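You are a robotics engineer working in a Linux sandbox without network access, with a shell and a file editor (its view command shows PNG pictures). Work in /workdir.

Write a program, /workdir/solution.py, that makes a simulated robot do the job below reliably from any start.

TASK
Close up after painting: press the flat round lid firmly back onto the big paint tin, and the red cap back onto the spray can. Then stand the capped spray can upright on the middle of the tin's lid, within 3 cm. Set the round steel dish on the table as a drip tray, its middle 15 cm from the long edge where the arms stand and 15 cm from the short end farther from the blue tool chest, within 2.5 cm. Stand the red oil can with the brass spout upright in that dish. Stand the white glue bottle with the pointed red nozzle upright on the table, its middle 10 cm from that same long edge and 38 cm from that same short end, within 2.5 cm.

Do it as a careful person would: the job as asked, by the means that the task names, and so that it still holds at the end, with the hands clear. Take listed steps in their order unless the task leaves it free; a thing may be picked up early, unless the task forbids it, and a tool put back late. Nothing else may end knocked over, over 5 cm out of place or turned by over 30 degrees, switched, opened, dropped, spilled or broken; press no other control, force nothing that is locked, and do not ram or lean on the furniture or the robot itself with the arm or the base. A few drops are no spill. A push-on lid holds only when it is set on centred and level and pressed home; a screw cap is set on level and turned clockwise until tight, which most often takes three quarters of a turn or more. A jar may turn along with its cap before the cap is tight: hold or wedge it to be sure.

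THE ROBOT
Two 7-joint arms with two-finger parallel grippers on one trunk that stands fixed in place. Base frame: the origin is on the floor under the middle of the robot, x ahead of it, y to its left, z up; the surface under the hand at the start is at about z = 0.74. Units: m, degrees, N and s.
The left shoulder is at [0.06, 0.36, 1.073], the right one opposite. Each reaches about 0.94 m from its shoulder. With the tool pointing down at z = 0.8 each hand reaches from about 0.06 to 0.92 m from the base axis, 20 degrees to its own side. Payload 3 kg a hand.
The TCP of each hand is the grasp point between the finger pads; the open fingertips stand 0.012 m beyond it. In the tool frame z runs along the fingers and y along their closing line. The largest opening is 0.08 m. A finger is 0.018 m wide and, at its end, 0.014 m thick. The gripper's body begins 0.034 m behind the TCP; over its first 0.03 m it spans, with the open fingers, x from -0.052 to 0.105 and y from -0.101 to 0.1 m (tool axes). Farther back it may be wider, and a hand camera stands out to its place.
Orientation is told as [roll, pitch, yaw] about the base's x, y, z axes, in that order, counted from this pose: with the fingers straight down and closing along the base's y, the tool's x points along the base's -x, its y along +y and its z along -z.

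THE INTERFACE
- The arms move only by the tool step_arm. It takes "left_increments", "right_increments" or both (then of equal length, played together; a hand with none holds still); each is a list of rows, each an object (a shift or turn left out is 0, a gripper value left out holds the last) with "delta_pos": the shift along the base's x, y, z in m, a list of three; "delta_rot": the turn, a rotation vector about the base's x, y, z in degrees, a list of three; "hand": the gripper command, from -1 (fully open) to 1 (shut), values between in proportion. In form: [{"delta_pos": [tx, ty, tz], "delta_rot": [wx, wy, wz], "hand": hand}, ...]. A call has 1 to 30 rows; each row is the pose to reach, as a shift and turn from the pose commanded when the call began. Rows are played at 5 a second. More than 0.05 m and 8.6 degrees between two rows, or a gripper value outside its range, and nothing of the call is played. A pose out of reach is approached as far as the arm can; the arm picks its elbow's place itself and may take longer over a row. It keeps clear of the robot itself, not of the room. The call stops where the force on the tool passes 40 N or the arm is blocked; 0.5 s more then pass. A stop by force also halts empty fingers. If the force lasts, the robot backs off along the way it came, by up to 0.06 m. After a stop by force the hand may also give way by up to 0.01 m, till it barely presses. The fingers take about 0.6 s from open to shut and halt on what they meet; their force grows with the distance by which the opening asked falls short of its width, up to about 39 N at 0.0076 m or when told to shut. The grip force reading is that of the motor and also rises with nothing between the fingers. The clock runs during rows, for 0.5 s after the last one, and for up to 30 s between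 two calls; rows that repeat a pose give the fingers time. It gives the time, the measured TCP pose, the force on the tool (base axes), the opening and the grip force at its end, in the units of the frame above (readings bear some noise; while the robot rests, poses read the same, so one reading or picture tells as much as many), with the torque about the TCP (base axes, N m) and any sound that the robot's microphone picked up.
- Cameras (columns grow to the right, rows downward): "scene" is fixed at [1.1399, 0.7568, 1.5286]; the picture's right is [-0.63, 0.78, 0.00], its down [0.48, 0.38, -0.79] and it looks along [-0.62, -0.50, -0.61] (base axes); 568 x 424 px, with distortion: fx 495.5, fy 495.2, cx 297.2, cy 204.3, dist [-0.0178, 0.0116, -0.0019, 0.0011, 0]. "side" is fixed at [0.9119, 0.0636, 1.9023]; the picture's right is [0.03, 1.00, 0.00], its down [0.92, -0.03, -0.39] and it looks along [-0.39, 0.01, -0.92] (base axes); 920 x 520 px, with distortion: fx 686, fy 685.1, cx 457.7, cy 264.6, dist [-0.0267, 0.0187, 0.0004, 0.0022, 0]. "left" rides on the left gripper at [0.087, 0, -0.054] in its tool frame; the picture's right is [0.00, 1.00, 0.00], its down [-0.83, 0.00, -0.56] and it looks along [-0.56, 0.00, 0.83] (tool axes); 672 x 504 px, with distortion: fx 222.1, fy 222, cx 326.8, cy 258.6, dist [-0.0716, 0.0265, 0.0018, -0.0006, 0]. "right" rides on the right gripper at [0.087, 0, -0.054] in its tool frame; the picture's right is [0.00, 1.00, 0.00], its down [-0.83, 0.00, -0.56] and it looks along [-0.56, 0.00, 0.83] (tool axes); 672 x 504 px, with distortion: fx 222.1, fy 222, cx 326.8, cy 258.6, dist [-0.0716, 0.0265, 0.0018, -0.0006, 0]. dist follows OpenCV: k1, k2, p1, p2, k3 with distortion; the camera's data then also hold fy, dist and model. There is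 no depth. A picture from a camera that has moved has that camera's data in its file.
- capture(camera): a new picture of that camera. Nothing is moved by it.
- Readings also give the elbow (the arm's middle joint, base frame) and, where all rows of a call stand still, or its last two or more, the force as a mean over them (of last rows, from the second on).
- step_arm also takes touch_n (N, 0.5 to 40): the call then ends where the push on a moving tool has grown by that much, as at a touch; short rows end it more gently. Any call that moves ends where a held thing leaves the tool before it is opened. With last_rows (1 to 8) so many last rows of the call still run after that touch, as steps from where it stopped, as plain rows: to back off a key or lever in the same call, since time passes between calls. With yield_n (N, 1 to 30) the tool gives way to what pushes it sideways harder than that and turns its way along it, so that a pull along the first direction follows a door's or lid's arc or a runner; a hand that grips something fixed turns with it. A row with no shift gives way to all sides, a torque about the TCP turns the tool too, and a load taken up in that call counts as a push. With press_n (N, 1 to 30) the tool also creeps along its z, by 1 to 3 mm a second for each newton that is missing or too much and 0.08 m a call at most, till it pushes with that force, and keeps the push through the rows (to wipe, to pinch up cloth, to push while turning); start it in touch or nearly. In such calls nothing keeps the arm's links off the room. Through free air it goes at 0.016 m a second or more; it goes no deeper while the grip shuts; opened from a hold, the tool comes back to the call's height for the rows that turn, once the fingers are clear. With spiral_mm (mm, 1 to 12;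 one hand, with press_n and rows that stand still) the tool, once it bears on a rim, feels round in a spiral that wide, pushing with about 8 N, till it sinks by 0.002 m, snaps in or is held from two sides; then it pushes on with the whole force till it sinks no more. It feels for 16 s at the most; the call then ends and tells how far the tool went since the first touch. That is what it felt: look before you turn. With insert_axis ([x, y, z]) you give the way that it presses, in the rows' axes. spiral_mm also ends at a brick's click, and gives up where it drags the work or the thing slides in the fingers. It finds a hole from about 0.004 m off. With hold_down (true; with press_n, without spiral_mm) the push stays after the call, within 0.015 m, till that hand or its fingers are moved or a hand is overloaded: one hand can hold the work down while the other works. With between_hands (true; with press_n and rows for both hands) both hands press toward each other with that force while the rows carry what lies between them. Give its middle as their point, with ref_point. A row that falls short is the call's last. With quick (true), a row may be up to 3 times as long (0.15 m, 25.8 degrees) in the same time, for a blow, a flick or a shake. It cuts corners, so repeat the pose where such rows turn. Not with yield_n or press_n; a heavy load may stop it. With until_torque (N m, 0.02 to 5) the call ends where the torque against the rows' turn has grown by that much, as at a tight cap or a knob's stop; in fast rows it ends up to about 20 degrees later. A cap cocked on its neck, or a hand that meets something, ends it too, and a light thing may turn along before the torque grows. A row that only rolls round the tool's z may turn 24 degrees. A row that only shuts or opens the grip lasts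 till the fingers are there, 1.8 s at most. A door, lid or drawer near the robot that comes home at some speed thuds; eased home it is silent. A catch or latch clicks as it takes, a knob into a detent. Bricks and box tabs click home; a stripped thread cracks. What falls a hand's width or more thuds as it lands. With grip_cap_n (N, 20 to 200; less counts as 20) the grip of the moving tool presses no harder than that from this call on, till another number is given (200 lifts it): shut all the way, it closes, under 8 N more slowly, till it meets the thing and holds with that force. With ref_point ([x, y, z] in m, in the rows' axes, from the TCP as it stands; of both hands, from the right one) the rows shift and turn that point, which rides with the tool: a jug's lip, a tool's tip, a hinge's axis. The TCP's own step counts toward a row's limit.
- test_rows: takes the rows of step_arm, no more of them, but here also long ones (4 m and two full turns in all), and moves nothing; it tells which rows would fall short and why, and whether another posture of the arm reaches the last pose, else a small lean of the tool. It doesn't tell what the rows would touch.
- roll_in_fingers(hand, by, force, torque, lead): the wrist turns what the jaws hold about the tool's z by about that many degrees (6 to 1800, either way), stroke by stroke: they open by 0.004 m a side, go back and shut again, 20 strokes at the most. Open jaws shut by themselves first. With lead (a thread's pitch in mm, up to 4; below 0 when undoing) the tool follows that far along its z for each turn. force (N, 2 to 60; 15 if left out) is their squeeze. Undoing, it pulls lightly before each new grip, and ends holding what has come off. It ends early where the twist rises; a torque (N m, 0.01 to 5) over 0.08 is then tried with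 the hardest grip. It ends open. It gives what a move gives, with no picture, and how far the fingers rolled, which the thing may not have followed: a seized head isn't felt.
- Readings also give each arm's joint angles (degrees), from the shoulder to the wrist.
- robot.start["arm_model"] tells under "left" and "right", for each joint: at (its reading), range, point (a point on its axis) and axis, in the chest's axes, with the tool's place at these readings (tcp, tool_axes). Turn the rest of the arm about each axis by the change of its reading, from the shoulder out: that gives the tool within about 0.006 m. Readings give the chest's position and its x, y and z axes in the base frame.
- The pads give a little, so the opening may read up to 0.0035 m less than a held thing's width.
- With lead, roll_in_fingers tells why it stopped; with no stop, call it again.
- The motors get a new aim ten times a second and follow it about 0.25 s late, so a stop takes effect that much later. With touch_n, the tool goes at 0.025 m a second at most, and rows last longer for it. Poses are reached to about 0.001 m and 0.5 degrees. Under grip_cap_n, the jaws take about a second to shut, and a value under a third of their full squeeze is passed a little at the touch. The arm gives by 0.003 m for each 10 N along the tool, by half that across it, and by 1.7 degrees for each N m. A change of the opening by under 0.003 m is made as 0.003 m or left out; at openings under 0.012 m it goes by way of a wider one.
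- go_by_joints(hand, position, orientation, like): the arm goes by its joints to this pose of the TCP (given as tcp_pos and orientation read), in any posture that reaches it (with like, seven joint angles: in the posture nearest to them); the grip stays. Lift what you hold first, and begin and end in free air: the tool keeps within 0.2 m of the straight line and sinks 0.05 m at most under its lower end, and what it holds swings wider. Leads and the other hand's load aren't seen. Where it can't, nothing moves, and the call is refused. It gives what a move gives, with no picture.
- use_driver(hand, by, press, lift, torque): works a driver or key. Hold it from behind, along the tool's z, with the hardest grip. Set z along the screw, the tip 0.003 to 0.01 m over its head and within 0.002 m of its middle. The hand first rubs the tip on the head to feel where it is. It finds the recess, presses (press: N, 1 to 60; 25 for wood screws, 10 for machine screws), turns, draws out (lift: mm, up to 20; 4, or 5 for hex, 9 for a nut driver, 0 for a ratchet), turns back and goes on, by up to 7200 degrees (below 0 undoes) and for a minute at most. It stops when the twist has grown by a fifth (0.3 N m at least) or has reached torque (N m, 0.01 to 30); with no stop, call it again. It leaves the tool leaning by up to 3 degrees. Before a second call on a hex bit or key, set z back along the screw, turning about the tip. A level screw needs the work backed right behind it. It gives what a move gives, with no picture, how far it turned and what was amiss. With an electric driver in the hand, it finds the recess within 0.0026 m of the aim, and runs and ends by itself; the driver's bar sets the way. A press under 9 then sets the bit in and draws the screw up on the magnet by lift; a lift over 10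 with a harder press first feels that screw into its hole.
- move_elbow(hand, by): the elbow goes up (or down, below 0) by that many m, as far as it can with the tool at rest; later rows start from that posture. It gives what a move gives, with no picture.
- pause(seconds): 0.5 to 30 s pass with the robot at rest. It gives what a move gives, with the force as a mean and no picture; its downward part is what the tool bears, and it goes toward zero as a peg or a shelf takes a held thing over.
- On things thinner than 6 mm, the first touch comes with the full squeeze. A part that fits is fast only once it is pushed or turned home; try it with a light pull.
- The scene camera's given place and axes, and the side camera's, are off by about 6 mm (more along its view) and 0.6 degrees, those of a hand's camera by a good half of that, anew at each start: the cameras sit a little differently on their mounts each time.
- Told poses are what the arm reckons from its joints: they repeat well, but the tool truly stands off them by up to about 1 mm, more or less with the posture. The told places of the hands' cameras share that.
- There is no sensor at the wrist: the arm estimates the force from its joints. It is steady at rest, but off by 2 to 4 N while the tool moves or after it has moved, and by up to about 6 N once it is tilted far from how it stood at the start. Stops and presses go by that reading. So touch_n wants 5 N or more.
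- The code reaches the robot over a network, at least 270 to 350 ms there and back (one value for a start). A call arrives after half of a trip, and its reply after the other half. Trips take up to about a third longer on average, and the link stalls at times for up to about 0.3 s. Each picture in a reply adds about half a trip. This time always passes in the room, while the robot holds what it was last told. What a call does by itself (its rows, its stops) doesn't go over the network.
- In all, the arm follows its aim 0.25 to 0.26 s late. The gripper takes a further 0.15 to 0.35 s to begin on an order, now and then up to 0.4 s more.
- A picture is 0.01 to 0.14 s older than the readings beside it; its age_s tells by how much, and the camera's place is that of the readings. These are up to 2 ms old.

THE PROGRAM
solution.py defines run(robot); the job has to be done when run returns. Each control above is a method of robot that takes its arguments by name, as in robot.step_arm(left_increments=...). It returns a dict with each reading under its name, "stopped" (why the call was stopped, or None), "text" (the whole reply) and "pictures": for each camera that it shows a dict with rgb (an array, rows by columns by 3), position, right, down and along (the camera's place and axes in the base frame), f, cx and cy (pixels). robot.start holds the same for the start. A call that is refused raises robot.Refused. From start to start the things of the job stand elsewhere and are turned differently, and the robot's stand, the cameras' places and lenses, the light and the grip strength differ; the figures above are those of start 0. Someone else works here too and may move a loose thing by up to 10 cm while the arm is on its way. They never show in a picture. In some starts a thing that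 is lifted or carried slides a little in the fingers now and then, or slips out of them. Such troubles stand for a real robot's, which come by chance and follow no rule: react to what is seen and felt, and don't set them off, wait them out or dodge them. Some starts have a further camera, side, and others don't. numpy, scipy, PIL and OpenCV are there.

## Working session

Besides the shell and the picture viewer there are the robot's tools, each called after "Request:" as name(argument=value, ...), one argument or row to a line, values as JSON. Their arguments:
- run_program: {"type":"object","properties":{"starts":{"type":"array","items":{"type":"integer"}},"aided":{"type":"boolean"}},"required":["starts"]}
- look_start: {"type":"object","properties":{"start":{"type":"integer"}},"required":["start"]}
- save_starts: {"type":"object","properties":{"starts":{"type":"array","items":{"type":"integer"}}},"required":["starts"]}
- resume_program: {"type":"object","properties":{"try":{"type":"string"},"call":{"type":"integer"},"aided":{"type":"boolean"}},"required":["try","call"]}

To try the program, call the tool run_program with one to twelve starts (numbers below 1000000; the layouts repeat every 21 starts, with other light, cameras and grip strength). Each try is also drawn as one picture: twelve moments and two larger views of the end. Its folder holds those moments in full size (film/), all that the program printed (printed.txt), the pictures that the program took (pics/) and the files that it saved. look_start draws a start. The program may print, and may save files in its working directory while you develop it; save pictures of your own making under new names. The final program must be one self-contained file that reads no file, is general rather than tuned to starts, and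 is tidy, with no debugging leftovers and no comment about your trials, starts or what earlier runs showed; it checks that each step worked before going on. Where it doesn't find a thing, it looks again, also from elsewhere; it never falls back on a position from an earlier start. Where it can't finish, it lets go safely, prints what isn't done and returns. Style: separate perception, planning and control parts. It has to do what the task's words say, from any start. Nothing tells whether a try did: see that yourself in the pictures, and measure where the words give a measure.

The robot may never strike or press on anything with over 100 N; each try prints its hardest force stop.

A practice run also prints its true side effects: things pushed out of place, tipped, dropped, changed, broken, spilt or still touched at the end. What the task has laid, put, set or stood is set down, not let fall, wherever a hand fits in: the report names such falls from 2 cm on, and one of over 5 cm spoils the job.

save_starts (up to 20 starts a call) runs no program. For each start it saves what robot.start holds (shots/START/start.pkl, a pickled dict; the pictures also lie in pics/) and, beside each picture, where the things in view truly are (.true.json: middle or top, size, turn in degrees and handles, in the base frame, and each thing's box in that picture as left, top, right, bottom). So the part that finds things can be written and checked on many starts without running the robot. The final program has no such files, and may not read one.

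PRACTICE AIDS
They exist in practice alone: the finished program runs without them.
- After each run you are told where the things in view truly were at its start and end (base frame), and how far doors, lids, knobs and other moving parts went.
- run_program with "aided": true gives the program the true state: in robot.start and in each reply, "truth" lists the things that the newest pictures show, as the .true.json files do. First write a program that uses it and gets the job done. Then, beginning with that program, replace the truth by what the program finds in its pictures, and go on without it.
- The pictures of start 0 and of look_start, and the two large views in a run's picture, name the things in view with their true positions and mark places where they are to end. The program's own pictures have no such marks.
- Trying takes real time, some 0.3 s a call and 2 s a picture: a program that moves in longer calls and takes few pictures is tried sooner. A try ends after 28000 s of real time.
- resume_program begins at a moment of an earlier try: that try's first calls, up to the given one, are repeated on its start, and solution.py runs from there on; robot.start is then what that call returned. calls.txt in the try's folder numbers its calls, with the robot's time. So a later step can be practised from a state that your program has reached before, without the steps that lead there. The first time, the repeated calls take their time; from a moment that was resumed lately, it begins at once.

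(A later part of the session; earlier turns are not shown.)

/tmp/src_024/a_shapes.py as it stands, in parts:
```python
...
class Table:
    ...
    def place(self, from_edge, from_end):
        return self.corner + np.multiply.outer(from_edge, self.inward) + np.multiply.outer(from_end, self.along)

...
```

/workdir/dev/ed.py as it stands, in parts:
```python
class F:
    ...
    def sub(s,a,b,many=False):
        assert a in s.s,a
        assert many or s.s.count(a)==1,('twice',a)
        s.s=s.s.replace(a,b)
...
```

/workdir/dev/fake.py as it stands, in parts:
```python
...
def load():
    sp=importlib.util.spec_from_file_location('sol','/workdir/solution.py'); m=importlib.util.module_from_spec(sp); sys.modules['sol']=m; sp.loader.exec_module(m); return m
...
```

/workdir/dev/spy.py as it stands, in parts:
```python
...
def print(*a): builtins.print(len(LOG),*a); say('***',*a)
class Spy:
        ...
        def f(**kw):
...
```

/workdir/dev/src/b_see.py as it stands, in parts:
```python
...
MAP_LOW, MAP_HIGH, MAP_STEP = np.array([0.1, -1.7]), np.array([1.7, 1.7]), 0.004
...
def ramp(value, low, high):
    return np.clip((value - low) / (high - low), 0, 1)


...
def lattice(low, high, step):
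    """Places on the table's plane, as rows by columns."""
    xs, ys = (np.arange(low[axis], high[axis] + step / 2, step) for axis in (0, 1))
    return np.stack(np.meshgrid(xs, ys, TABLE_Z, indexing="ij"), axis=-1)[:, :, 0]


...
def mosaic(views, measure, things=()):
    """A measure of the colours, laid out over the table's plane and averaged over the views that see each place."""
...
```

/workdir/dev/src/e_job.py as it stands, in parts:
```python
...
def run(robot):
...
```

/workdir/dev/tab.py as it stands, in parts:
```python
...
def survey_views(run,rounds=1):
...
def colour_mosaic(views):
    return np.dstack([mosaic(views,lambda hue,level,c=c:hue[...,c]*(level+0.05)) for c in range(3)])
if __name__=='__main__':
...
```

```bash
cd /workdir/dev; cat lg.py; python3 - <<'E'
import pickle,numpy as np
np.set_printoptions(precision=3,suppress=True,linewidth=200)
for r in ('107','114'):
    L=pickle.load(open(f'/workdir/runs/039_start{r}/log.pkl','rb'))['log']
    for e in L:
        s=e['rep'].get('stopped')
        if s and 'passed' in s:
            print(r,e['n'],e['tag'],s,{k:(v if not isinstance(v,list) else len(v)) for k,v in e['kw'].items()})
E
cat ../runs/039_start114/printed.txt; cat ../runs/039_start107/printed.txt; cut -c1-200 ../runs/039_start114/say.txt
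```

```text
import pickle,sys,glob,numpy as np
def load_log(run):
    d=glob.glob(f'/workdir/runs/{run}')[0]
    return pickle.load(open(d+'/log.pkl','rb'))
if __name__=='__main__':
    L=load_log(sys.argv[1])['log']; a,b=int(sys.argv[2]),int(sys.argv[3]); h=sys.argv[4] if len(sys.argv)>4 else 'left'; nm=sys.argv[5] if len(sys.argv)>5 else 'lid'
    for e in L:
        if a<=e['n']<=b:
            r=e['rep']; kw=' '.join(f"{k[:5]}={len(v) if 'incr' in k else v}" for k,v in e['kw'].items() if k not in('insert_axis','position','orientation','like'))
            t=e['truth'].get(nm,{})
            if e['name']=='capture': continue
            print(e['n'],kw,r.get(h+'_tcp_pos'),r.get(h+'_ft_force'),r.get(h+'_finger_gap'),(r['stopped'] or '')[:30],*[l for l in r['text'].splitlines() if l.startswith('heard')],*([t.get('centre'),t.get('tilt'),'*' if nm in e['fresh'] else ''] if t else []))
107 23 close_tin/drag_lid stopped in row 16 (left hand): the force on the tool passed its limit at 40 N (the readings are from after the stop); the commanded pose is now the measured one {'left_increments': 22, 'press_n': 10, 'insert_axis': 3}
114 33 close_tin/drag_lid stopped in row 16 (left hand): the force on the tool passed its limit at 40 N (the readings are from after the stop); the commanded pose is now the measured one {'left_increments': 21, 'press_n': 10, 'insert_axis': 3}
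114 40 close_tin/drag_lid stopped in row 11 (left hand): the force on the tool passed its limit at 40 N (the readings are from after the stop); the commanded pose is now the measured one {'left_increments': 12, 'press_n': 10, 'insert_axis': 3}
123 Trouble: a cap was heard to pop off
197 Trouble: the oil left the right hand
[18 60.4]     go_by_joints close_tin/drag_lid/reach_for [] [-50.0, -1.0, 52.0, 101.2, 0.8, 79.4, -28.3] from [-50.0, -1.0, 52.0, 101.3, 0.7, 79.3, -28.2]
[22 66.5] close_tin/drag_lid SIGHT {'lid': (1.56, 2.52)}
[22 66.5] close_tin/drag_lid lid True [1.55, 1.55, 1.54, 1.27] [0.5414 0.3392 0.74  ] tilt 0 d [ 0.8 -0.3 -0. ]
[30 81.8] close_tin/drag_lid SIGHT {'lid': (0.99, 2.78)}
[30 81.8] close_tin/drag_lid lid True [1.61, 1.61, 1.61, 1.52] [0.5037 0.5063 0.74  ] tilt 0 d [-0.1  9.5  0. ]
[37 96.2] close_tin/drag_lid SIGHT {'lid': (-0.08, 2.09)}
[37 96.2] close_tin/drag_lid lid True [0.03, 1.59, 1.59, 1.59] [0.4867 0.592  0.74  ] tilt 0 d [ 22.2 -58.4  -0. ]
[44 108.3] close_tin/drag_lid SIGHT {'lid': (0.46, 2.27)}
[44 108.3] close_tin/drag_lid lid True [1.53, 1.55, 1.34, 1.56] [0.4749 0.64   0.74  ] tilt 0 d [ 12.1 -15.1  -0. ]
[52 120.0] close_tin/drag_lid SIGHT {'lid': (1.43, 2.29)}
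[52 120.0] close_tin/drag_lid lid True [1.55, 1.55, 1.55, 1.55] [0.4648 0.66   0.74  ] tilt 0 d [ 3.2  0.2 -0. ]
[55 126.6] close_tin/pinch_lid SIGHT {}
[64 148.9] close_tin/carry_lid SIGHT {}
[70 163.0]     go_by_joints close_tin/press_lid/seat_lid/reach_for [] [-34.9, -0.6, 37.7, 101.0, 0.5, 79.5, 2.9] from [-34.8, -0.6, 37.7, 101.1, 0.5, 79.5, 2.9]
[74 168.4] close_tin/press_lid/seat_lid SIGHT {'lid': (1.59, 2.13)}
[74 168.4] close_tin/press_lid/seat_lid lid True [1.67, 1.67, 1.64, 0.71] [0.8644 0.3407 0.896 ] tilt 0 d [1.7 0.6 0. ]
[82 182.8] close_tin/press_lid/seat_lid SIGHT {'lid': (1.91, 2.32)}
[82 182.8] close_tin/press_lid/seat_lid lid True [1.85, 1.85, 1.87, 1.03] [0.87   0.3168 0.896 ] tilt 0 d [-1.4  0.8 -0. ]
[88 195.0]     step_arm close_tin/press_lid ['heard: snap']
[93 202.4] cap_can/bring/pick SIGHT {'cap': (1.58, 2.46)}
[93 202.4] cap_can/bring/pick cap True [1.58, 1.58, 1.59, 0.44] [0.5514 0.1793 0.74  ] tilt 0 d [ 1.3 -0.1  0. ]
[97 206.2] cap_can/bring/pick SIGHT {'cap': (1.51, 2.0)}
[97 206.2] cap_can/bring/pick cap True [1.51, 1.51, 1.5, 0.23] [0.5513 0.1789 0.74  ] tilt 0 d [-0.1 -0.3  0. ]
[104 224.3] cap_can/bring cap True [1.39, 1.39, 0.94] [ 0.4648 -0.0423  0.9587] tilt 1 d [1.2 2.  1.5]
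[104 224.3] cap_can/bring SIGHT {'can': (1.61, 2.63)}
[104 224.3] cap_can/bring can True [1.67, 1.66, 1.45, 0.27] [ 0.4646 -0.0459  0.74  ] tilt 0 d [ 1.  -1.2  0. ]
[107 234.1]     step_arm cap_can ['heard: snap']
[112 246.1]     go_by_joints bring/pick/reach_for [] [33.0, -0.5, 12.1, 100.9, 0.0, 79.5, 45.2] from [-51.9, -26.4, 81.8, 99.9, 26.1, 85.0, 26.1]
[116 252.6] bring/pick SIGHT {'capped can': (1.64, 2.94)}
[116 252.6] bring/pick capped can True [1.65, 1.65, 1.66, 1.65] [ 0.4631 -0.0459  0.74  ] tilt 0 d [-1.5  0.  -0. ]
[120 256.5] bring/pick SIGHT {'capped can': (1.71, 2.85)}
[120 256.5] bring/pick capped can True [1.72, 1.72, 1.72, 1.72] [ 0.4639 -0.0456  0.74  ] tilt 0 d [ 0.8  0.2 -0. ]
[123 263.4]     step_arm bring/travel/go ['heard: pop']
[123 269.8] *** Trouble: a cap was heard to pop off
[126 269.8] recover/look_under_cap can False [0.43]
[129 269.8] find_lost_things can True [0.25, 1.59, 0.44, 0.54, 0.5, 0.52, 0.38, 0.69, 0.69, 0.46, 0.48, 0.53, 0.44] [ 0.4644 -0.0426  0.74  ] tilt 0
[133 290.9] cap_can/bring cap True [0.7, 1.36, 1.03] [ 0.4686 -0.0396  0.9305] tilt 4 d [  4.5   2.9 -27.4]
[133 290.9] cap_can/bring SIGHT {'can': (1.53, 2.45)}
[133 290.9] cap_can/bring can True [1.53, 1.53, 0.7, 0.13] [ 0.4658 -0.0426  0.74  ] tilt 0 d [1.4 0.  0. ]
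[136 301.4]     step_arm cap_can ['heard: snap']
[143 312.3] bring/pick SIGHT {'capped can': (1.65, 2.94)}
[143 312.3] bring/pick capped can True [1.64, 1.64, 1.64, 1.62] [ 0.4658 -0.0428  0.74  ] tilt 0 d [-0.  -0.2 -0. ]
[147 316.2] bring/pick SIGHT {'capped can': (1.72, 2.83)}
[147 316.2] bring/pick capped can True [1.72, 1.72, 1.72, 1.72] [ 0.466  -0.0427  0.74  ] tilt 0 d [ 0.3  0.1 -0. ]
[155 340.1] bring capped can True [1.69, 1.72, 1.3] [0.871  0.316  0.9409] tilt 1 d [-0.4 -0.1  0.5]
[155 340.1] bring SIGHT {'closed tin': (1.55, 1.66)}
[155 340.1] bring closed tin True [1.63, 1.63, 1.21, 0.98] [0.8731 0.3162 0.74  ] tilt 0 d [ 1.7  0.3 -0. ]
[162 351.8] leave SIGHT {'capped can': (1.71, 2.42)}
[162 351.8] leave capped can True [1.77, 1.77, 1.01, 0.75] [0.8737 0.3169 0.9005] tilt 0 d [ 0.9  0.3 -0. ]
[165 363.0]     go_by_joints bring/pick/reach_for [] [32.6, -0.5, -36.6, 100.8, -0.4, 79.7, -4.0] from [32.6, -0.5, -36.6, 100.8, -0.4, 79.7, -4.0]
[169 368.4] bring/pick SIGHT {'dish': (1.76, 2.89)}
[169 368.4] bring/pick dish True [1.77, 1.77, 1.77, 0.98] [ 0.638  -0.3315  0.74  ] tilt 0 d [0.9 0.6 0. ]
[173 372.4] bring/pick SIGHT {'dish': (1.71, 2.72)}
[173 372.4] bring/pick dish True [1.71, 1.72, 1.54, 1.27] [ 0.6383 -0.3315  0.74  ] tilt 0 d [0.3 0.1 0. ]
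[179 381.9] bring dish True [1.66, 1.66, 1.15] [ 0.581  -0.2585  0.771 ] tilt 1 d [-1.1 -1.1  1.3]
[179 381.9] bring SIGHT {}
[186 392.8] leave SIGHT {'dish': (1.81, 2.86)}
[186 392.8] leave dish True [1.84, 1.84, 1.82, 0.78] [ 0.5825 -0.2558  0.74  ] tilt 0 d [0.2 1.2 0. ]
[190 399.3] bring/pick SIGHT {'oil': (1.54, 2.53)}
[190 399.3] bring/pick oil True [1.54, 1.56, 1.29, 0.32] [0.6016 0.0844 0.74  ] tilt 0 d [ 0.1  0.5 -0. ]
[194 403.6] bring/pick SIGHT {'oil': (1.66, 2.3)}
[194 403.6] bring/pick oil True [1.65, 1.32, 1.65, 0.32] [0.6012 0.0844 0.74  ] tilt 0 d [-0.4 -0.  -0. ]
[197 414.6] *** Trouble: the oil left the right hand
[203 421.1] find_lost_things oil True [0.66, 1.45, 1.45, 0.35, 0.73, 0.48, 0.46, 0.01, 0.0, 0.0, 0.0, 0.0, 0.0, 0.01, 0.02, 0.0] [0.5854 0.0332 0.74  ] tilt 0
[207 438.5] bring/pick SIGHT {'oil': (1.53, 2.56)}
[207 438.5] bring/pick oil True [1.54, 1.54, 1.54, 0.23] [0.5854 0.0334 0.74  ] tilt 0 d [ 0.   0.2 -0. ]
[211 442.8] bring/pick SIGHT {'oil': (1.67, 2.31)}
[211 442.8] bring/pick oil True [1.67, 1.67, 1.28, 0.0] [0.5851 0.0334 0.74  ] tilt 0 d [-0.3  0.1 -0. ]
[217 457.5] bring oil True [1.49, 1.53, 1.28] [ 0.5818 -0.2572  0.8082] tilt 1 d [-0.1 -1.2 -1. ]
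[217 457.5] bring SIGHT {'dish': (1.8, 2.13)}
[217 457.5] bring dish True [1.8, 1.8, 1.78, 1.02] [ 0.5814 -0.2563  0.74  ] tilt 0 d [-1.1 -0.5 -0. ]
[224 470.5] leave SIGHT {'oil': (1.14, 2.27)}
[224 470.5] leave oil True [1.16, 1.16, 0.99, 0.26] [ 0.5813 -0.2557  0.754 ] tilt 0 d [0.2 0.7 0. ]
[227 482.9]     go_by_joints bring/pick/reach_for [] [-2.8, -0.7, 20.0, 101.4, 0.1, 79.1, 2.3] from [-2.7, -0.7, 20.1, 101.3, 0.1, 79.2, 2.0]
[231 487.7] bring/pick SIGHT {'glue': (1.89, 2.58)}
[231 487.7] bring/pick glue True [1.88, 1.89, 1.88, 0.43] [0.7578 0.1423 0.74  ] tilt 0 d [ 0.9 -0.2  0. ]
[235 492.3] bring/pick SIGHT {'glue': (1.92, 2.53)}
[235 492.3] bring/pick glue True [1.92, 1.93, 0.3, 0.29] [0.7574 0.1422 0.74  ] tilt 0 d [-0.4 -0.1  0. ]
[241 506.1] bring glue True [1.58, 1.58, 1.27] [ 0.5329 -0.0257  0.7702] tilt 0 d [0.4 0.4 0.1]
[241 506.1] bring SIGHT {}
[248 516.8] leave SIGHT {'glue': (1.74, 2.91)}
[248 516.8] leave glue True [1.74, 1.71, 1.71, 0.35] [ 0.5323 -0.0272  0.74  ] tilt 0 d [-0.1 -0.2  0. ]
[253 525.5] inspect SIGHT {'glue': (1.34, 3.25), 'dish': (1.45, 2.6), 'closed tin': (1.55, 2.22), 'capped can': (1.65, 2.25), 'oil': (1.13, 2.23)}
[253 525.5] inspect closed tin True [1.54, 1.54, 1.5, 1.53] [0.8709 0.3151 0.74  ] tilt 0 d [-2.2 -1.1 -0. ]
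[253 525.5] inspect dish True [1.45, 1.46, 1.08, 0.96] [ 0.5822 -0.2575  0.74  ] tilt 0 d [ 0.7 -1.2  0. ]
[253 525.5] inspect glue True [1.39, 1.39, 0.49, 1.05] [ 0.5308 -0.028   0.74  ] tilt 0 d [-1.5 -0.8  0. ]
[253 525.5] inspect capped can True [1.65, 1.65, 1.64, 1.65] [0.8752 0.3158 0.9005] tilt 0 d [ 1.4 -1.   0. ]
[253 525.5] inspect oil True [1.19, 1.19, 1.01, 1.19] [ 0.5799 -0.257   0.754 ] tilt 0 d [-1.4 -1.3 -0. ]
[253 525.5] end
```

```bash
cd /workdir/dev; python3 lg.py 039_start114 20 56; python3 lg.py 039_start107 14 46; python3 - <<'E'
import pickle,numpy as np
for r,n in (('107',23),('114',33),('114',40)):
    e=pickle.load(open(f'/workdir/runs/039_start{r}/log.pkl','rb'))['log'][n-1]
    print(e['rep']['text'][:900]); print(e['kw']['left_increments'][-1])
E
cat src/d_control.py
```

```text
23 left_=6 [0.5563, 0.3163, 0.7641] [-0.2, -1.0, 0.4] 0.0401  [0.54, 0.34, 0.742] 0 *
24 left_=6 touch=6.0 [0.557, 0.3164, 0.7559] [1.3, -0.6, 1.5] 0.0401 stopped in row 5 (left hand):  [0.54, 0.34, 0.742] 0 *
25 left_=22 press=10 [0.5162, 0.5166, 0.7555] [1.3, -4.7, 10.2] 0.0401  [0.502, 0.507, 0.742] 0 *
26 left_=6 [0.5149, 0.5178, 0.8413] [-0.1, 0.0, 1.0] 0.0401  [0.502, 0.507, 0.742] 0 *
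27 left_=1 [0.5157, 0.5168, 0.8458] [-1.0, -1.0, -1.0] 0.0401  [0.502, 0.507, 0.742] 0 *
31 left_=12 [0.5194, 0.4852, 0.7644] [0.3, 0.4, -0.4] 0.0401  [0.502, 0.507, 0.742] 0 *
32 left_=6 touch=6.0 [0.5194, 0.4858, 0.7558] [-0.1, -0.1, 0.2] 0.0401 stopped in row 5 (left hand):  [0.502, 0.507, 0.742] 0 *
33 left_=21 press=10 [0.4922, 0.6014, 0.7557] [-0.9, -1.8, 1.6] 0.0401 stopped in row 16 (left hand): [0.486, 0.592, 0.742] 0 *
34 left_=6 [0.4923, 0.6013, 0.8458] [-1.1, 1.0, 0.1] 0.0401  [0.486, 0.592, 0.742] 0 *
38 left_=6 [0.4999, 0.5824, 0.7636] [-0.3, -1.3, 0.8] 0.0401  [0.486, 0.592, 0.742] 0 *
39 left_=6 touch=6.0 [0.5001, 0.5821, 0.7557] [-0.3, -0.7, 2.8] 0.0401 stopped in row 5 (left hand):  [0.486, 0.592, 0.742] 0 *
40 left_=12 press=10 [0.4788, 0.6499, 0.7557] [-1.0, -1.3, 1.0] 0.0401 stopped in row 11 (left hand): [0.475, 0.64, 0.742] 0 *
41 left_=6 [0.4795, 0.6492, 0.8449] [-0.2, -0.7, -0.3] 0.0401  [0.475, 0.64, 0.742] 0 *
45 left_=6 [0.4876, 0.637, 0.7638] [0.0, 0.4, -0.4] 0.0401  [0.475, 0.64, 0.742] 0 *
46 left_=6 touch=6.0 [0.4876, 0.6371, 0.7557] [0.8, -0.1, 0.5] 0.0401 stopped in row 5 (left hand):  [0.475, 0.64, 0.742] 0 *
47 left_=8 press=10 [0.4743, 0.661, 0.7555] [2.1, -5.3, 10.6] 0.0401  [0.465, 0.66, 0.742] 0 *
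48 left_=6 [0.4725, 0.6622, 0.8407] [-0.2, -1.2, -2.1] 0.0401  [0.464, 0.66, 0.742] 0 *
49 left_=1 [0.4741, 0.6613, 0.8457] [0.2, -0.4, 0.0] 0.0401  [0.464, 0.66, 0.742] 0 *
53 left_=17 [0.3654, 0.7274, 0.7419] [-0.7, -1.1, -0.9] 0.03  [0.464, 0.66, 0.742] 0 *
56 left_=4 [0.3892, 0.7112, 0.742] [-1.3, 0.3, -3.3] 0.03  [0.464, 0.66, 0.742] 0 *
14 left_=10 right=10 [0.4298, 0.7604, 1.1397] [-1.9, -2.6, 1.5] 0.0801  [0.54, 0.39, 0.742] 0 *
17 left_=15 [0.5405, 0.3908, 0.8443] [-0.7, 2.0, 2.8] 0.0399  [0.54, 0.39, 0.742] 0 *
21 left_=6 [0.5569, 0.368, 0.7636] [-1.5, -1.3, 1.5] 0.0399  [0.54, 0.39, 0.742] 0 *
22 left_=6 touch=6.0 [0.5568, 0.368, 0.7557] [-1.9, -0.7, 1.1] 0.0399 stopped in row 5 (left hand):  [0.54, 0.39, 0.742] 0 *
23 left_=22 press=10 [0.5238, 0.4957, 0.7556] [-0.3, -0.1, 2.5] 0.0399 stopped in row 16 (left hand): [0.524, 0.489, 0.742] 0 *
24 left_=6 [0.5242, 0.496, 0.8458] [-1.5, -0.4, 0.0] 0.0399  [0.524, 0.489, 0.742] 0 *
28 left_=8 [0.5427, 0.4667, 0.7638] [-1.6, -3.8, 2.0] 0.0399  [0.524, 0.489, 0.742] 0 *
29 left_=6 touch=6.0 [0.5427, 0.4669, 0.7557] [-0.2, -2.6, 3.2] 0.0399 stopped in row 5 (left hand):  [0.524, 0.489, 0.742] 0 *
30 left_=22 press=10 [0.483, 0.6623, 0.7553] [0.2, -3.8, 6.3] 0.0399  [0.489, 0.625, 0.742] 0 *
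31 left_=6 [0.4829, 0.6622, 0.8434] [0.2, -1.2, 1.5] 0.0399  [0.488, 0.626, 0.742] 0 *
35 left_=6 [0.4997, 0.6224, 0.7621] [-1.7, -1.2, 2.2] 0.0399  [0.488, 0.626, 0.742] 0 *
36 left_=6 touch=6.0 [0.5001, 0.622, 0.7557] [-1.7, -1.8, 0.8] 0.0399 stopped in row 4 (left hand):  [0.488, 0.625, 0.742] 0 *
37 left_=10 press=10 [0.473, 0.6676, 0.7554] [2.9, -2.2, 8.9] 0.0399  [0.467, 0.662, 0.742] 0 *
38 left_=6 [0.4715, 0.6677, 0.8426] [0.7, -1.0, 1.0] 0.0399  [0.467, 0.663, 0.742] 0 *
42 left_=6 [0.4768, 0.6634, 0.7607] [0.3, 0.2, 3.0] 0.0399  [0.467, 0.663, 0.742] 0 *
43 left_=6 touch=6.0 [0.4762, 0.663, 0.7558] [0.4, -2.4, 1.0] 0.0399 stopped in row 4 (left hand):  [0.467, 0.663, 0.742] 0 *
44 left_=6 press=10 [0.4708, 0.6673, 0.7555] [1.2, -2.9, 9.5] 0.0399  [0.462, 0.667, 0.742] 0 *
45 left_=6 [0.4678, 0.6674, 0.8419] [-1.9, -1.6, 0.3] 0.0399  [0.461, 0.667, 0.742] 0 *
clock: 69.8
left_tcp_pos: [0.5238, 0.4957, 0.7556]
left_orientation: [0.1, 0.1, 45.1]
left_ft_force: [-0.3, -0.1, 2.5]
left_wrist_torque: [0.0, -0.33, -0.15]
left_finger_gap: 0.0399
left_gripper_force: 0.1
left_joint angles: [-21.3, 27.9, 3.8, 137.7, -7.2, 14.7, 34.1]
left_elbow: [0.2669, 0.435, 1.314]
right_tcp_pos: [0.4309, -0.7591, 1.1405]
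right_orientation: [-0.1, 0.0, 45.3]
right_ft_force: [-1.6, -1.0, 1.2]
right_wrist_torque: [0.25, -0.23, 0.01]
right_finger_gap: 0.0801
right_gripper_force: 0.0
right_joint angles: [40.8, -22.4, -78.2, 110.8, -22.8, 75.1, -75.6]
right_elbow: [0.0332, -0.4899, 1.372]
left joints allow a turn about the tool's z of: [280.0, -140.0]
chest position: [-0.0001, 0.0, 1.073]
chest axes: [[1.0, 0.0, 0.0], [0.0, 1.0, 0.0001], [0.0, -0.0001, 1.0]]
stops so far: 1, the hardest at 40 N
stopped in row 16 (left hand): the force on the tool passed its limit at 40 N 
{'delta_pos': [-0.05054688627496695, 0.1986706539747507, 0.0], 'delta_rot': [0.0, 0.0, 0.0]}
clock: 94.1
left_tcp_pos: [0.4922, 0.6014, 0.7557]
left_orientation: [0.0, 0.2, 15.0]
left_ft_force: [-0.9, -1.8, 1.6]
left_wrist_torque: [0.1, -0.05, 0.07]
left_finger_gap: 0.0401
left_gripper_force: 0.1
left_joint angles: [-49.5, 30.5, 16.2, 134.4, -27.0, 18.2, 5.4]
left_elbow: [0.226, 0.5191, 1.305]
right_tcp_pos: [0.4309, -0.7602, 1.1395]
right_orientation: [0.1, 0.0, 44.9]
right_ft_force: [1.5, -0.2, 2.7]
right_wrist_torque: [0.05, 0.01, -0.11]
right_finger_gap: 0.0799
right_gripper_force: 0.0
right_joint angles: [31.7, -11.3, -74.2, 111.3, -11.4, 72.3, -83.6]
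right_elbow: [0.0682, -0.448, 1.387]
left joints allow a turn about the tool's z of: [240.0, -180.0]
chest position: [0.0001, -0.0001, 1.0731]
chest axes: [[1.0, 0.0, 0.0], [0.0, 1.0, 0.0001], [0.0, -0.0001, 1.0]]
stops so far: 1, the hardest at 40 N
stopped in row 16 (left hand): the force on the tool passed its limit at 40 N
{'delta_pos': [-0.04347231773564497, 0.18407615383321907, 0.0], 'delta_rot': [0.0, 0.0, 0.0]}
clock: 106.3
left_tcp_pos: [0.4788, 0.6499, 0.7557]
left_orientation: [0.0, 0.0, 29.9]
left_ft_force: [-1.0, -1.3, 1.0]
left_wrist_torque: [0.1, -0.1, -0.04]
left_finger_gap: 0.0401
left_gripper_force: 0.1
left_joint angles: [-52.4, 31.3, 14.3, 132.0, -23.4, 18.9, 12.0]
left_elbow: [0.218, 0.5321, 1.3011]
right_tcp_pos: [0.4308, -0.7602, 1.1395]
right_orientation: [0.1, 0.0, 44.9]
right_ft_force: [-1.3, -1.5, 1.5]
right_wrist_torque: [0.09, -0.27, 0.0]
right_finger_gap: 0.0799
right_gripper_force: 0.2
right_joint angles: [31.7, -11.3, -74.2, 111.3, -11.4, 72.3, -83.6]
right_elbow: [0.0679, -0.4481, 1.387]
left joints allow a turn about the tool's z of: [250.0, -170.0]
chest position: [0.0001, 0.0, 1.0731]
chest axes: [[1.0, 0.0001, 0.0], [-0.0001, 1.0, 0.0001], [0.0, -0.0001, 1.0]]
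stops so far: 2, the hardest at 40 N
stopped in row 11 (left hand): the force on the tool passed its limit 
{'delta_pos': [-0.026511832044418093, 0.08054639453164225, 0.0], 'delta_rot': [0.0, 0.0, 0.0]}
# ======================================================================================
# Control
# ======================================================================================

MAX_ROWS = 30
BRISK, STEADY, GENTLE, CREEP = 0.045, 0.028, 0.012, 0.002  # metres a row
TOUCH_N = 6.0
ARM_GIVE = np.array([0.0002, 0.0002, 0.0004])  # metres a newton


class Slipped(Trouble):
    """What the hand held has left it."""


class Hindered(Trouble):
    """A hand was stopped in what should be free air."""


class FellShort(Hindered):
    """The arm could not follow its path any farther."""


class Link:
    """The line to the robot: keeps the latest readings, and what was heard."""

    def __init__(self, robot):
        self.robot = robot
        self.readings = robot.start
        self.sounds = []

    def call(self, control, **arguments):
        try:
            reply = getattr(self.robot, control)(**arguments)
        except self.robot.Refused as refusal:
            raise Trouble(f"{control} was refused: {refusal}") from refusal
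        if "left_tcp_pos" in reply:
            self.readings = reply
        self.sounds += [line for line in reply["text"].splitlines() if line.startswith("heard")]
        return reply

    def heard(self, sound):
        return sum(sound in line for line in self.sounds)

    def picture(self, camera):
        return self.call("capture", camera=camera)["pictures"][camera]


def eased_shares(length, pace):
    """Shares of a path for successive rows: none longer than pace, and shorter ones at both ends."""
    for count in itertools.count(1):
        rank = np.arange(1, count + 1)
        steps = np.minimum(pace, 0.011 * np.minimum(rank, rank[::-1]) - 0.004)
        if steps.sum() >= length:
            return np.cumsum(steps) / steps.sum()


class Arm:
    """Moves one hand, and keeps track of its commanded pose and of what it holds."""

    def __init__(self, link, hand):
        self.link, self.hand = link, hand
        self.load = None
        self.aim = np.zeros(6)
        self.aim = self.pose

    def reading(self, name):
        return np.array(self.link.readings[f"{self.hand}_{name}"])

    @property
    def gap(self):
        return float(self.reading("finger_gap"))

    @property
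    def pose(self):
        """The measured pose, with its yaw counted on from the commanded one."""
        turn = Rotation.from_euler("xyz", self.reading("orientation"), degrees=True).as_matrix()
        return pose_of(self.reading("tcp_pos"), turn @ TOOL_DOWN, self.aim[5])

    def rows(self, poses, gap=None):
        turns = Rotation.from_matrix(tool_axes(poses) @ tool_axes(self.aim).T).as_rotvec(degrees=True)
        grip = {} if gap is None else {"hand": float(np.clip(1 - 2 * gap / FULL_GAP, -1, 1))}
        return [{"delta_pos": (pose - self.aim)[:3].tolist(), "delta_rot": turn.tolist(), **grip}
                for pose, turn in zip(poses, turns)]

    def settle(self, poses, reply, yielded=False):
        """Note where a call has left the commanded pose."""
        self.aim = poses[len(poses) // 2]
        miss = np.abs(self.pose - poses[-1])
        astray = reply["stopped"] or yielded or miss[:3].max() > 0.004 or miss[3:].max() > 2
        self.aim = self.pose if astray else poses[-1]

    def play(self, poses, gap=None, **options):
        """One call. Returns why it was stopped, or None."""
        reply = self.link.call("step_arm", **{f"{self.hand}_increments": self.rows(poses, gap)}, **options)
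        self.settle(poses, reply, "press_n" in options)
        if self.load and "held thing left" in (reply["stopped"] or ""):
            raise Slipped(f"the {self.load.name} left the {self.hand} hand")
        if self.load and self.link.heard("pop"):
            raise Trouble("a cap was heard to pop off")
        return reply["stopped"]

    def follow(self, waypoints, pace, gap=None, **options):
        """Go along the waypoints in as few calls as will do. Returns why it was stopped, or None."""
        path = np.vstack([self.aim, waypoints])
        length = path_length(path)[-1]
        turn = np.abs(np.diff(path[:, 3:], axis=0)).sum()
        calls = 1
        while len(eased_shares(length / calls, pace)) > MAX_ROWS or min(turn, length / calls / SWEEP) >= 170:
            calls += 1
        for call in range(calls):
            poses = spread(path, (call + eased_shares(length / calls, pace)) / calls)
            stopped = self.play(poses, gap, **options)
            if stopped:
                return stopped
            self.check_arrival(poses[-1], 0.03)
        return None

    def check_arrival(self, goal, tolerance):
        if pose_distance(self.aim, goal) > tolerance:
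            raise FellShort(f"the {self.hand} hand fell short of {np.round(goal[:3], 2)}")

    def move(self, waypoints, pace=None, gap=None):
        """Go through free air; being stopped or falling short is trouble."""
        path = np.vstack([self.aim, waypoints])
        stopped = self.follow(waypoints, pace or (GENTLE if self.load else BRISK), gap)
        if not stopped and pose_distance(self.aim, path[-1]) > 0.003:
            stopped = self.follow(path[-1], GENTLE)
        if stopped:
            self.back_off(path)
            raise Hindered(stopped)
        self.check_arrival(path[-1], 0.015)

    def back_off(self, path):
        """Go some way back along the path on which the hand was stopped."""
        trail = spread(path, np.linspace(0, 1, 200))
        trail = trail[np.argmin([pose_distance(pose, self.aim) for pose in trail])::-1]
        self.follow(trail[path_length(trail) < 0.08], GENTLE)

    def shift(self, by, pace=None, gap=None):
        self.move(shifted(self.aim, by), pace, gap)

    def feel(self, goal, pace=CREEP, force=TOUCH_N):
        """Go toward goal until something is touched. Returns whether something was."""
        return bool(self.follow(goal, pace, touch_n=force))

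    def set_gap(self, gap):
        self.play(np.array([self.aim]), gap)

    def release(self, gap):
        self.load = None
        self.set_gap(gap)

    def bear_down(self, force, seconds=0.8, slide=np.zeros(3), pace=CREEP):
        """Push straight down with this force, and then slide on while still pushing."""
        shares = np.zeros(round(seconds * 5))
        if slide.any():
            shares = np.r_[shares, eased_shares(np.linalg.norm(slide), pace), 1.0]
        start = self.aim
        for first in range(0, len(shares), MAX_ROWS):
            poses = np.array([shifted(start, share * slide) for share in shares[first:first + MAX_ROWS]])
            if self.play(at_height(poses, self.aim[2]), press_n=force, insert_axis=[0, 0, -1]):
                break

    def rub(self, force, slide):
        """From a touch, sink until the push is about this force, and slide on at that height."""
        pressed = shifted(self.aim, -max(0.0, force - self.reading("ft_force")[2]) * ARM_GIVE * UP)
        self.follow([pressed, shifted(pressed, slide)], CREEP)

    def press_home(self, forces):
        """From a touch, push straight down with each force in turn until a snap is heard; then ease off."""
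        rest, total, snaps = self.reading("ft_force") * (1 - UP), np.zeros(3), self.link.heard("snap")
        for force in forces:
            step = (self.reading("ft_force") - rest - force * UP) * ARM_GIVE
            shares = np.r_[eased_shares(np.linalg.norm(step), CREEP), 1.0]
            rows = [{"delta_pos": (share * step).tolist()} for share in shares]
            stopped = self.link.call("step_arm", **{f"{self.hand}_increments": rows})["stopped"]
            total = np.zeros(3) if stopped else total + step
            if stopped:
                self.aim = self.pose
            if stopped or self.link.heard("snap") > snaps:
                break
        self.aim = shifted(self.aim, total)

    def take_posture(self, pose, joints):
        """Go by the joints to this pose, with the joints as near to these as may be."""
        orientation = Rotation.from_matrix(tool_axes(pose) @ TOOL_DOWN).as_euler("xyz", degrees=True)
        self.settle([pose], self.link.call("go_by_joints", hand=self.hand, position=pose[:3].tolist(),
                                           orientation=orientation.tolist(), like=joints.tolist()))


def move_together(link, goals):
    """Move several empty hands at once, each straight to its pose."""
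    paths = {arm: np.array([arm.aim, goal]) for arm, goal in goals.items()}
    shares = eased_shares(max(path_length(path)[-1] for path in paths.values()), BRISK)
    for part in np.array_split(shares, -(-len(shares) // 20)):
        poses = {arm: spread(path, part) for arm, path in paths.items()}
        reply = link.call("step_arm", **{f"{arm.hand}_increments": arm.rows(poses[arm]) for arm in poses})
        for arm in poses:
            arm.settle(poses[arm], reply)
        if reply["stopped"]:
            raise Hindered(reply["stopped"])
```

```bash
cd /workdir/dev; cat ed.py; python3 - <<'E'
from ed import F
with F('b') as f:
    f.sub('''def mosaic(views, measure, things=()):
    """A measure of the colours, laid out over the table's plane and averaged over the views that see each place."""
    places = lattice(MAP_LOW, MAP_HIGH, MAP_STEP)
''','''def mosaic(views, places, measure, things=()):
    """A measure of the colours, laid out over a lattice and averaged over the views that see each of its places."""
''')
    f.sub('''def find_table(views):
    """The table's near long edge and its short end away from the blue tool chest, or None."""
    places = lattice(MAP_LOW, MAP_HIGH, MAP_STEP).reshape(-1, 3)
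    bare = mosaic(views, lambda hue, level: ramp(level * hue.min(2), 0.2, 0.9))
    blue = mosaic(views, lambda hue, level: ramp(hue[..., 2] - hue[..., 1], 0.2, 0.3) * ramp(level, 0.7, 0.55))
    blue = ndimage.gaussian_filter(blue, 0.04 / MAP_STEP)
    slope = np.stack([ndimage.gaussian_filter(bare, 1, order).ravel() for order in ((1, 0), (0, 1))], axis=1)
    steep = np.linalg.norm(slope, axis=1) > 0.03
''','''def find_chest(views):
    """Where on the table's plane the tool chest shows, as the largest patch of strong blue; or None."""
    places = lattice((0, -3), (3, 3), 0.02)
    blue = mosaic(views, places, lambda hue, level: ramp(hue[..., 2] - hue[..., :2].max(2), 0.2, 0.3))
    blue = ndimage.gaussian_filter(blue, 6)
    return places.reshape(-1, 3)[np.argmax(blue)] if blue.max() > 0.2 else None


def find_table(views):
    """The table's near long edge and its short end away from the blue tool chest, or None."""
    chest = find_chest(views)
    if chest is None:
        return None
    places = lattice(MAP_LOW, MAP_HIGH, MAP_STEP)
    bare = mosaic(views, places, lambda hue, level: ramp(level * hue.min(2), 0.2, 0.9))
    slope = np.dstack([ndimage.gaussian_filter(bare, 1, order) for order in ((1, 0), (0, 1))])
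    steep = np.linalg.norm(slope, axis=2) > 0.03
''')
    f.sub('places[np.argmax(blue)] @ option[0] - option[2]','chest @ option[0] - option[2]')
    f.sub(' or end_seen < 0.15 or blue.max() < 0.05:',' or end_seen < 0.15:')
    f.sub('marked = mosaic(views, lambda','marked = mosaic(views, places, lambda')
E
sed -i 's/mosaic(views,lambda/mosaic(views,lattice(MAP_LOW,MAP_HIGH,MAP_STEP),lambda/' tab.py
cat > bluestat.py <<'E'
from tab import *
from multiprocessing import Pool
def one(run):
    views=survey_views(run)
    places=lattice((0,-3),(3,3),0.02)
    b=ndimage.gaussian_filter(mosaic(views,places,lambda hue, level: ramp(hue[..., 2] - hue[..., :2].max(2), 0.2, 0.3)),6)
    t=find_table(views); tr=ds.run(run)[-1]['truth'].get('strip')
    err=None if t is None or tr is None else (t.corner[:2]-np.array(tr.get('top') or tr['centre'])[:2]+(0.13,0.57))*1000
    return run,b[places[...,1]>1.3].max(),b[(places[...,1]>0.5)&(places[...,1]<1.2)].max(),b[places[...,1]<0.5].max(),err
if __name__=='__main__':
    with Pool(2) as p: R=p.map(one,pickle.load(open('surveys.pkl','rb')))
    R.sort(key=lambda r:r[1])
    for r in R[:8]: print(r)
    print(max(r[2] for r in R),max(r[3] for r in R),[r[0] for r in R if r[4] is None])
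    E=np.array([r[4] for r in R if r[4] is not None]); print(E.mean(0),E.min(0),E.max(0))
    print([r for r in R if r[0][-3:] in('112','114')])
E
OMP_NUM_THREADS=1 timeout 560 python3 bluestat.py
```

```text
class F:
    def __init__(s,n):
        import glob; s.p=glob.glob(f'/workdir/dev/src/{n}_*.py')[0]; s.s=open(s.p).read()
    def __enter__(s): return s
    def __exit__(s,t,*a):
        if t is None: open(s.p,'w').write(s.s)
    def sub(s,a,b,many=False):
        assert a in s.s,a
        assert many or s.s.count(a)==1,('twice',a)
        s.s=s.s.replace(a,b)
    def cut(s,a,b,new):
        i=s.s.index(a); j=s.s.index(b,i+1) if b else len(s.s); s.s=s.s[:i]+new+s.s[j:]
('035_start16', np.float64(0.05161104758738409), np.float64(0.08232371875545703), np.float64(0.04788084069359143), None)
('030_start79', np.float64(0.05671326611531214), np.float64(0.1464397370037815), np.float64(0.05070777370187534), None)
('038_start99', np.float64(0.08477579047282124), np.float64(0.11693780485532525), np.float64(0.04574172022073153), None)
('024_start15', np.float64(0.0850707931636778), np.float64(0.128467276717065), np.float64(0.05026815122973182), None)
('030_start57', np.float64(0.11933483764330756), np.float64(0.09437843957261045), np.float64(0.042775379620172915), None)
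('016_start47', np.float64(0.12349574765209873), np.float64(0.11031722855146255), np.float64(0.04949640293886285), None)
('036_start100', np.float64(0.1305312558515926), np.float64(0.10250752686694758), np.float64(0.045093661394361315), None)
('035_start78', np.float64(0.13561912601288453), np.float64(0.12192108605784405), np.float64(0.05011916837603304), None)
0.1464397370037815 0.05689984150335814 ['035_start16', '030_start79', '038_start99', '024_start15', '030_start57', '016_start47', '036_start100', '035_start78', '030_start76', '016_start42', '039_start113', '026_start31', '027_start58', '016_start46', '026_start36', '039_start110', '026_start23', '030_start50', '039_start115', '026_start34', '016_start44', '016_start43', '027_start52', '016_start45', '016_start48', '030_start68', '030_start55', '027_start63', '030_start74', '030_start81', '027_start61', '027_start60', '016_start41', '027_start62', '030_start80', '016_start49', '016_start51', '016_start40', '027_start59', '027_start54']
[ 2.006 -7.995] [ -3.736 -14.169] [7.356 2.822]
[('039_start112', np.float64(0.3717713344146202), np.float64(0.04497974678466379), np.float64(0.05689984150335814), array([-1.5, -8.5])), ('039_start114', np.float64(0.4026174700014099), np.float64(0.08565018606048588), np.float64(0.056117470926035785), array([ -3.215, -10.246]))]
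```

```bash
cd /workdir/dev; cat > t1.py <<'E'
from tab import *
rows=[]
for r in ('035_start16','030_start79','039_start117'):
    V=survey_views(r); row=[]
    for v in V[0:8:2]:
        im=v.rgb.copy(); m=v.clear<1; e=cv2.morphologyEx(m.astype(np.uint8),cv2.MORPH_GRADIENT,np.ones((3,3)))>0; im[e]=(255,0,255); row.append(cv2.resize(im,(448,336)))
    rows.append(np.hstack(row))
cv2.imwrite('v/a.png',np.vstack(rows)[...,::-1])
E
python3 t1.py
```

```text
(no output)
```

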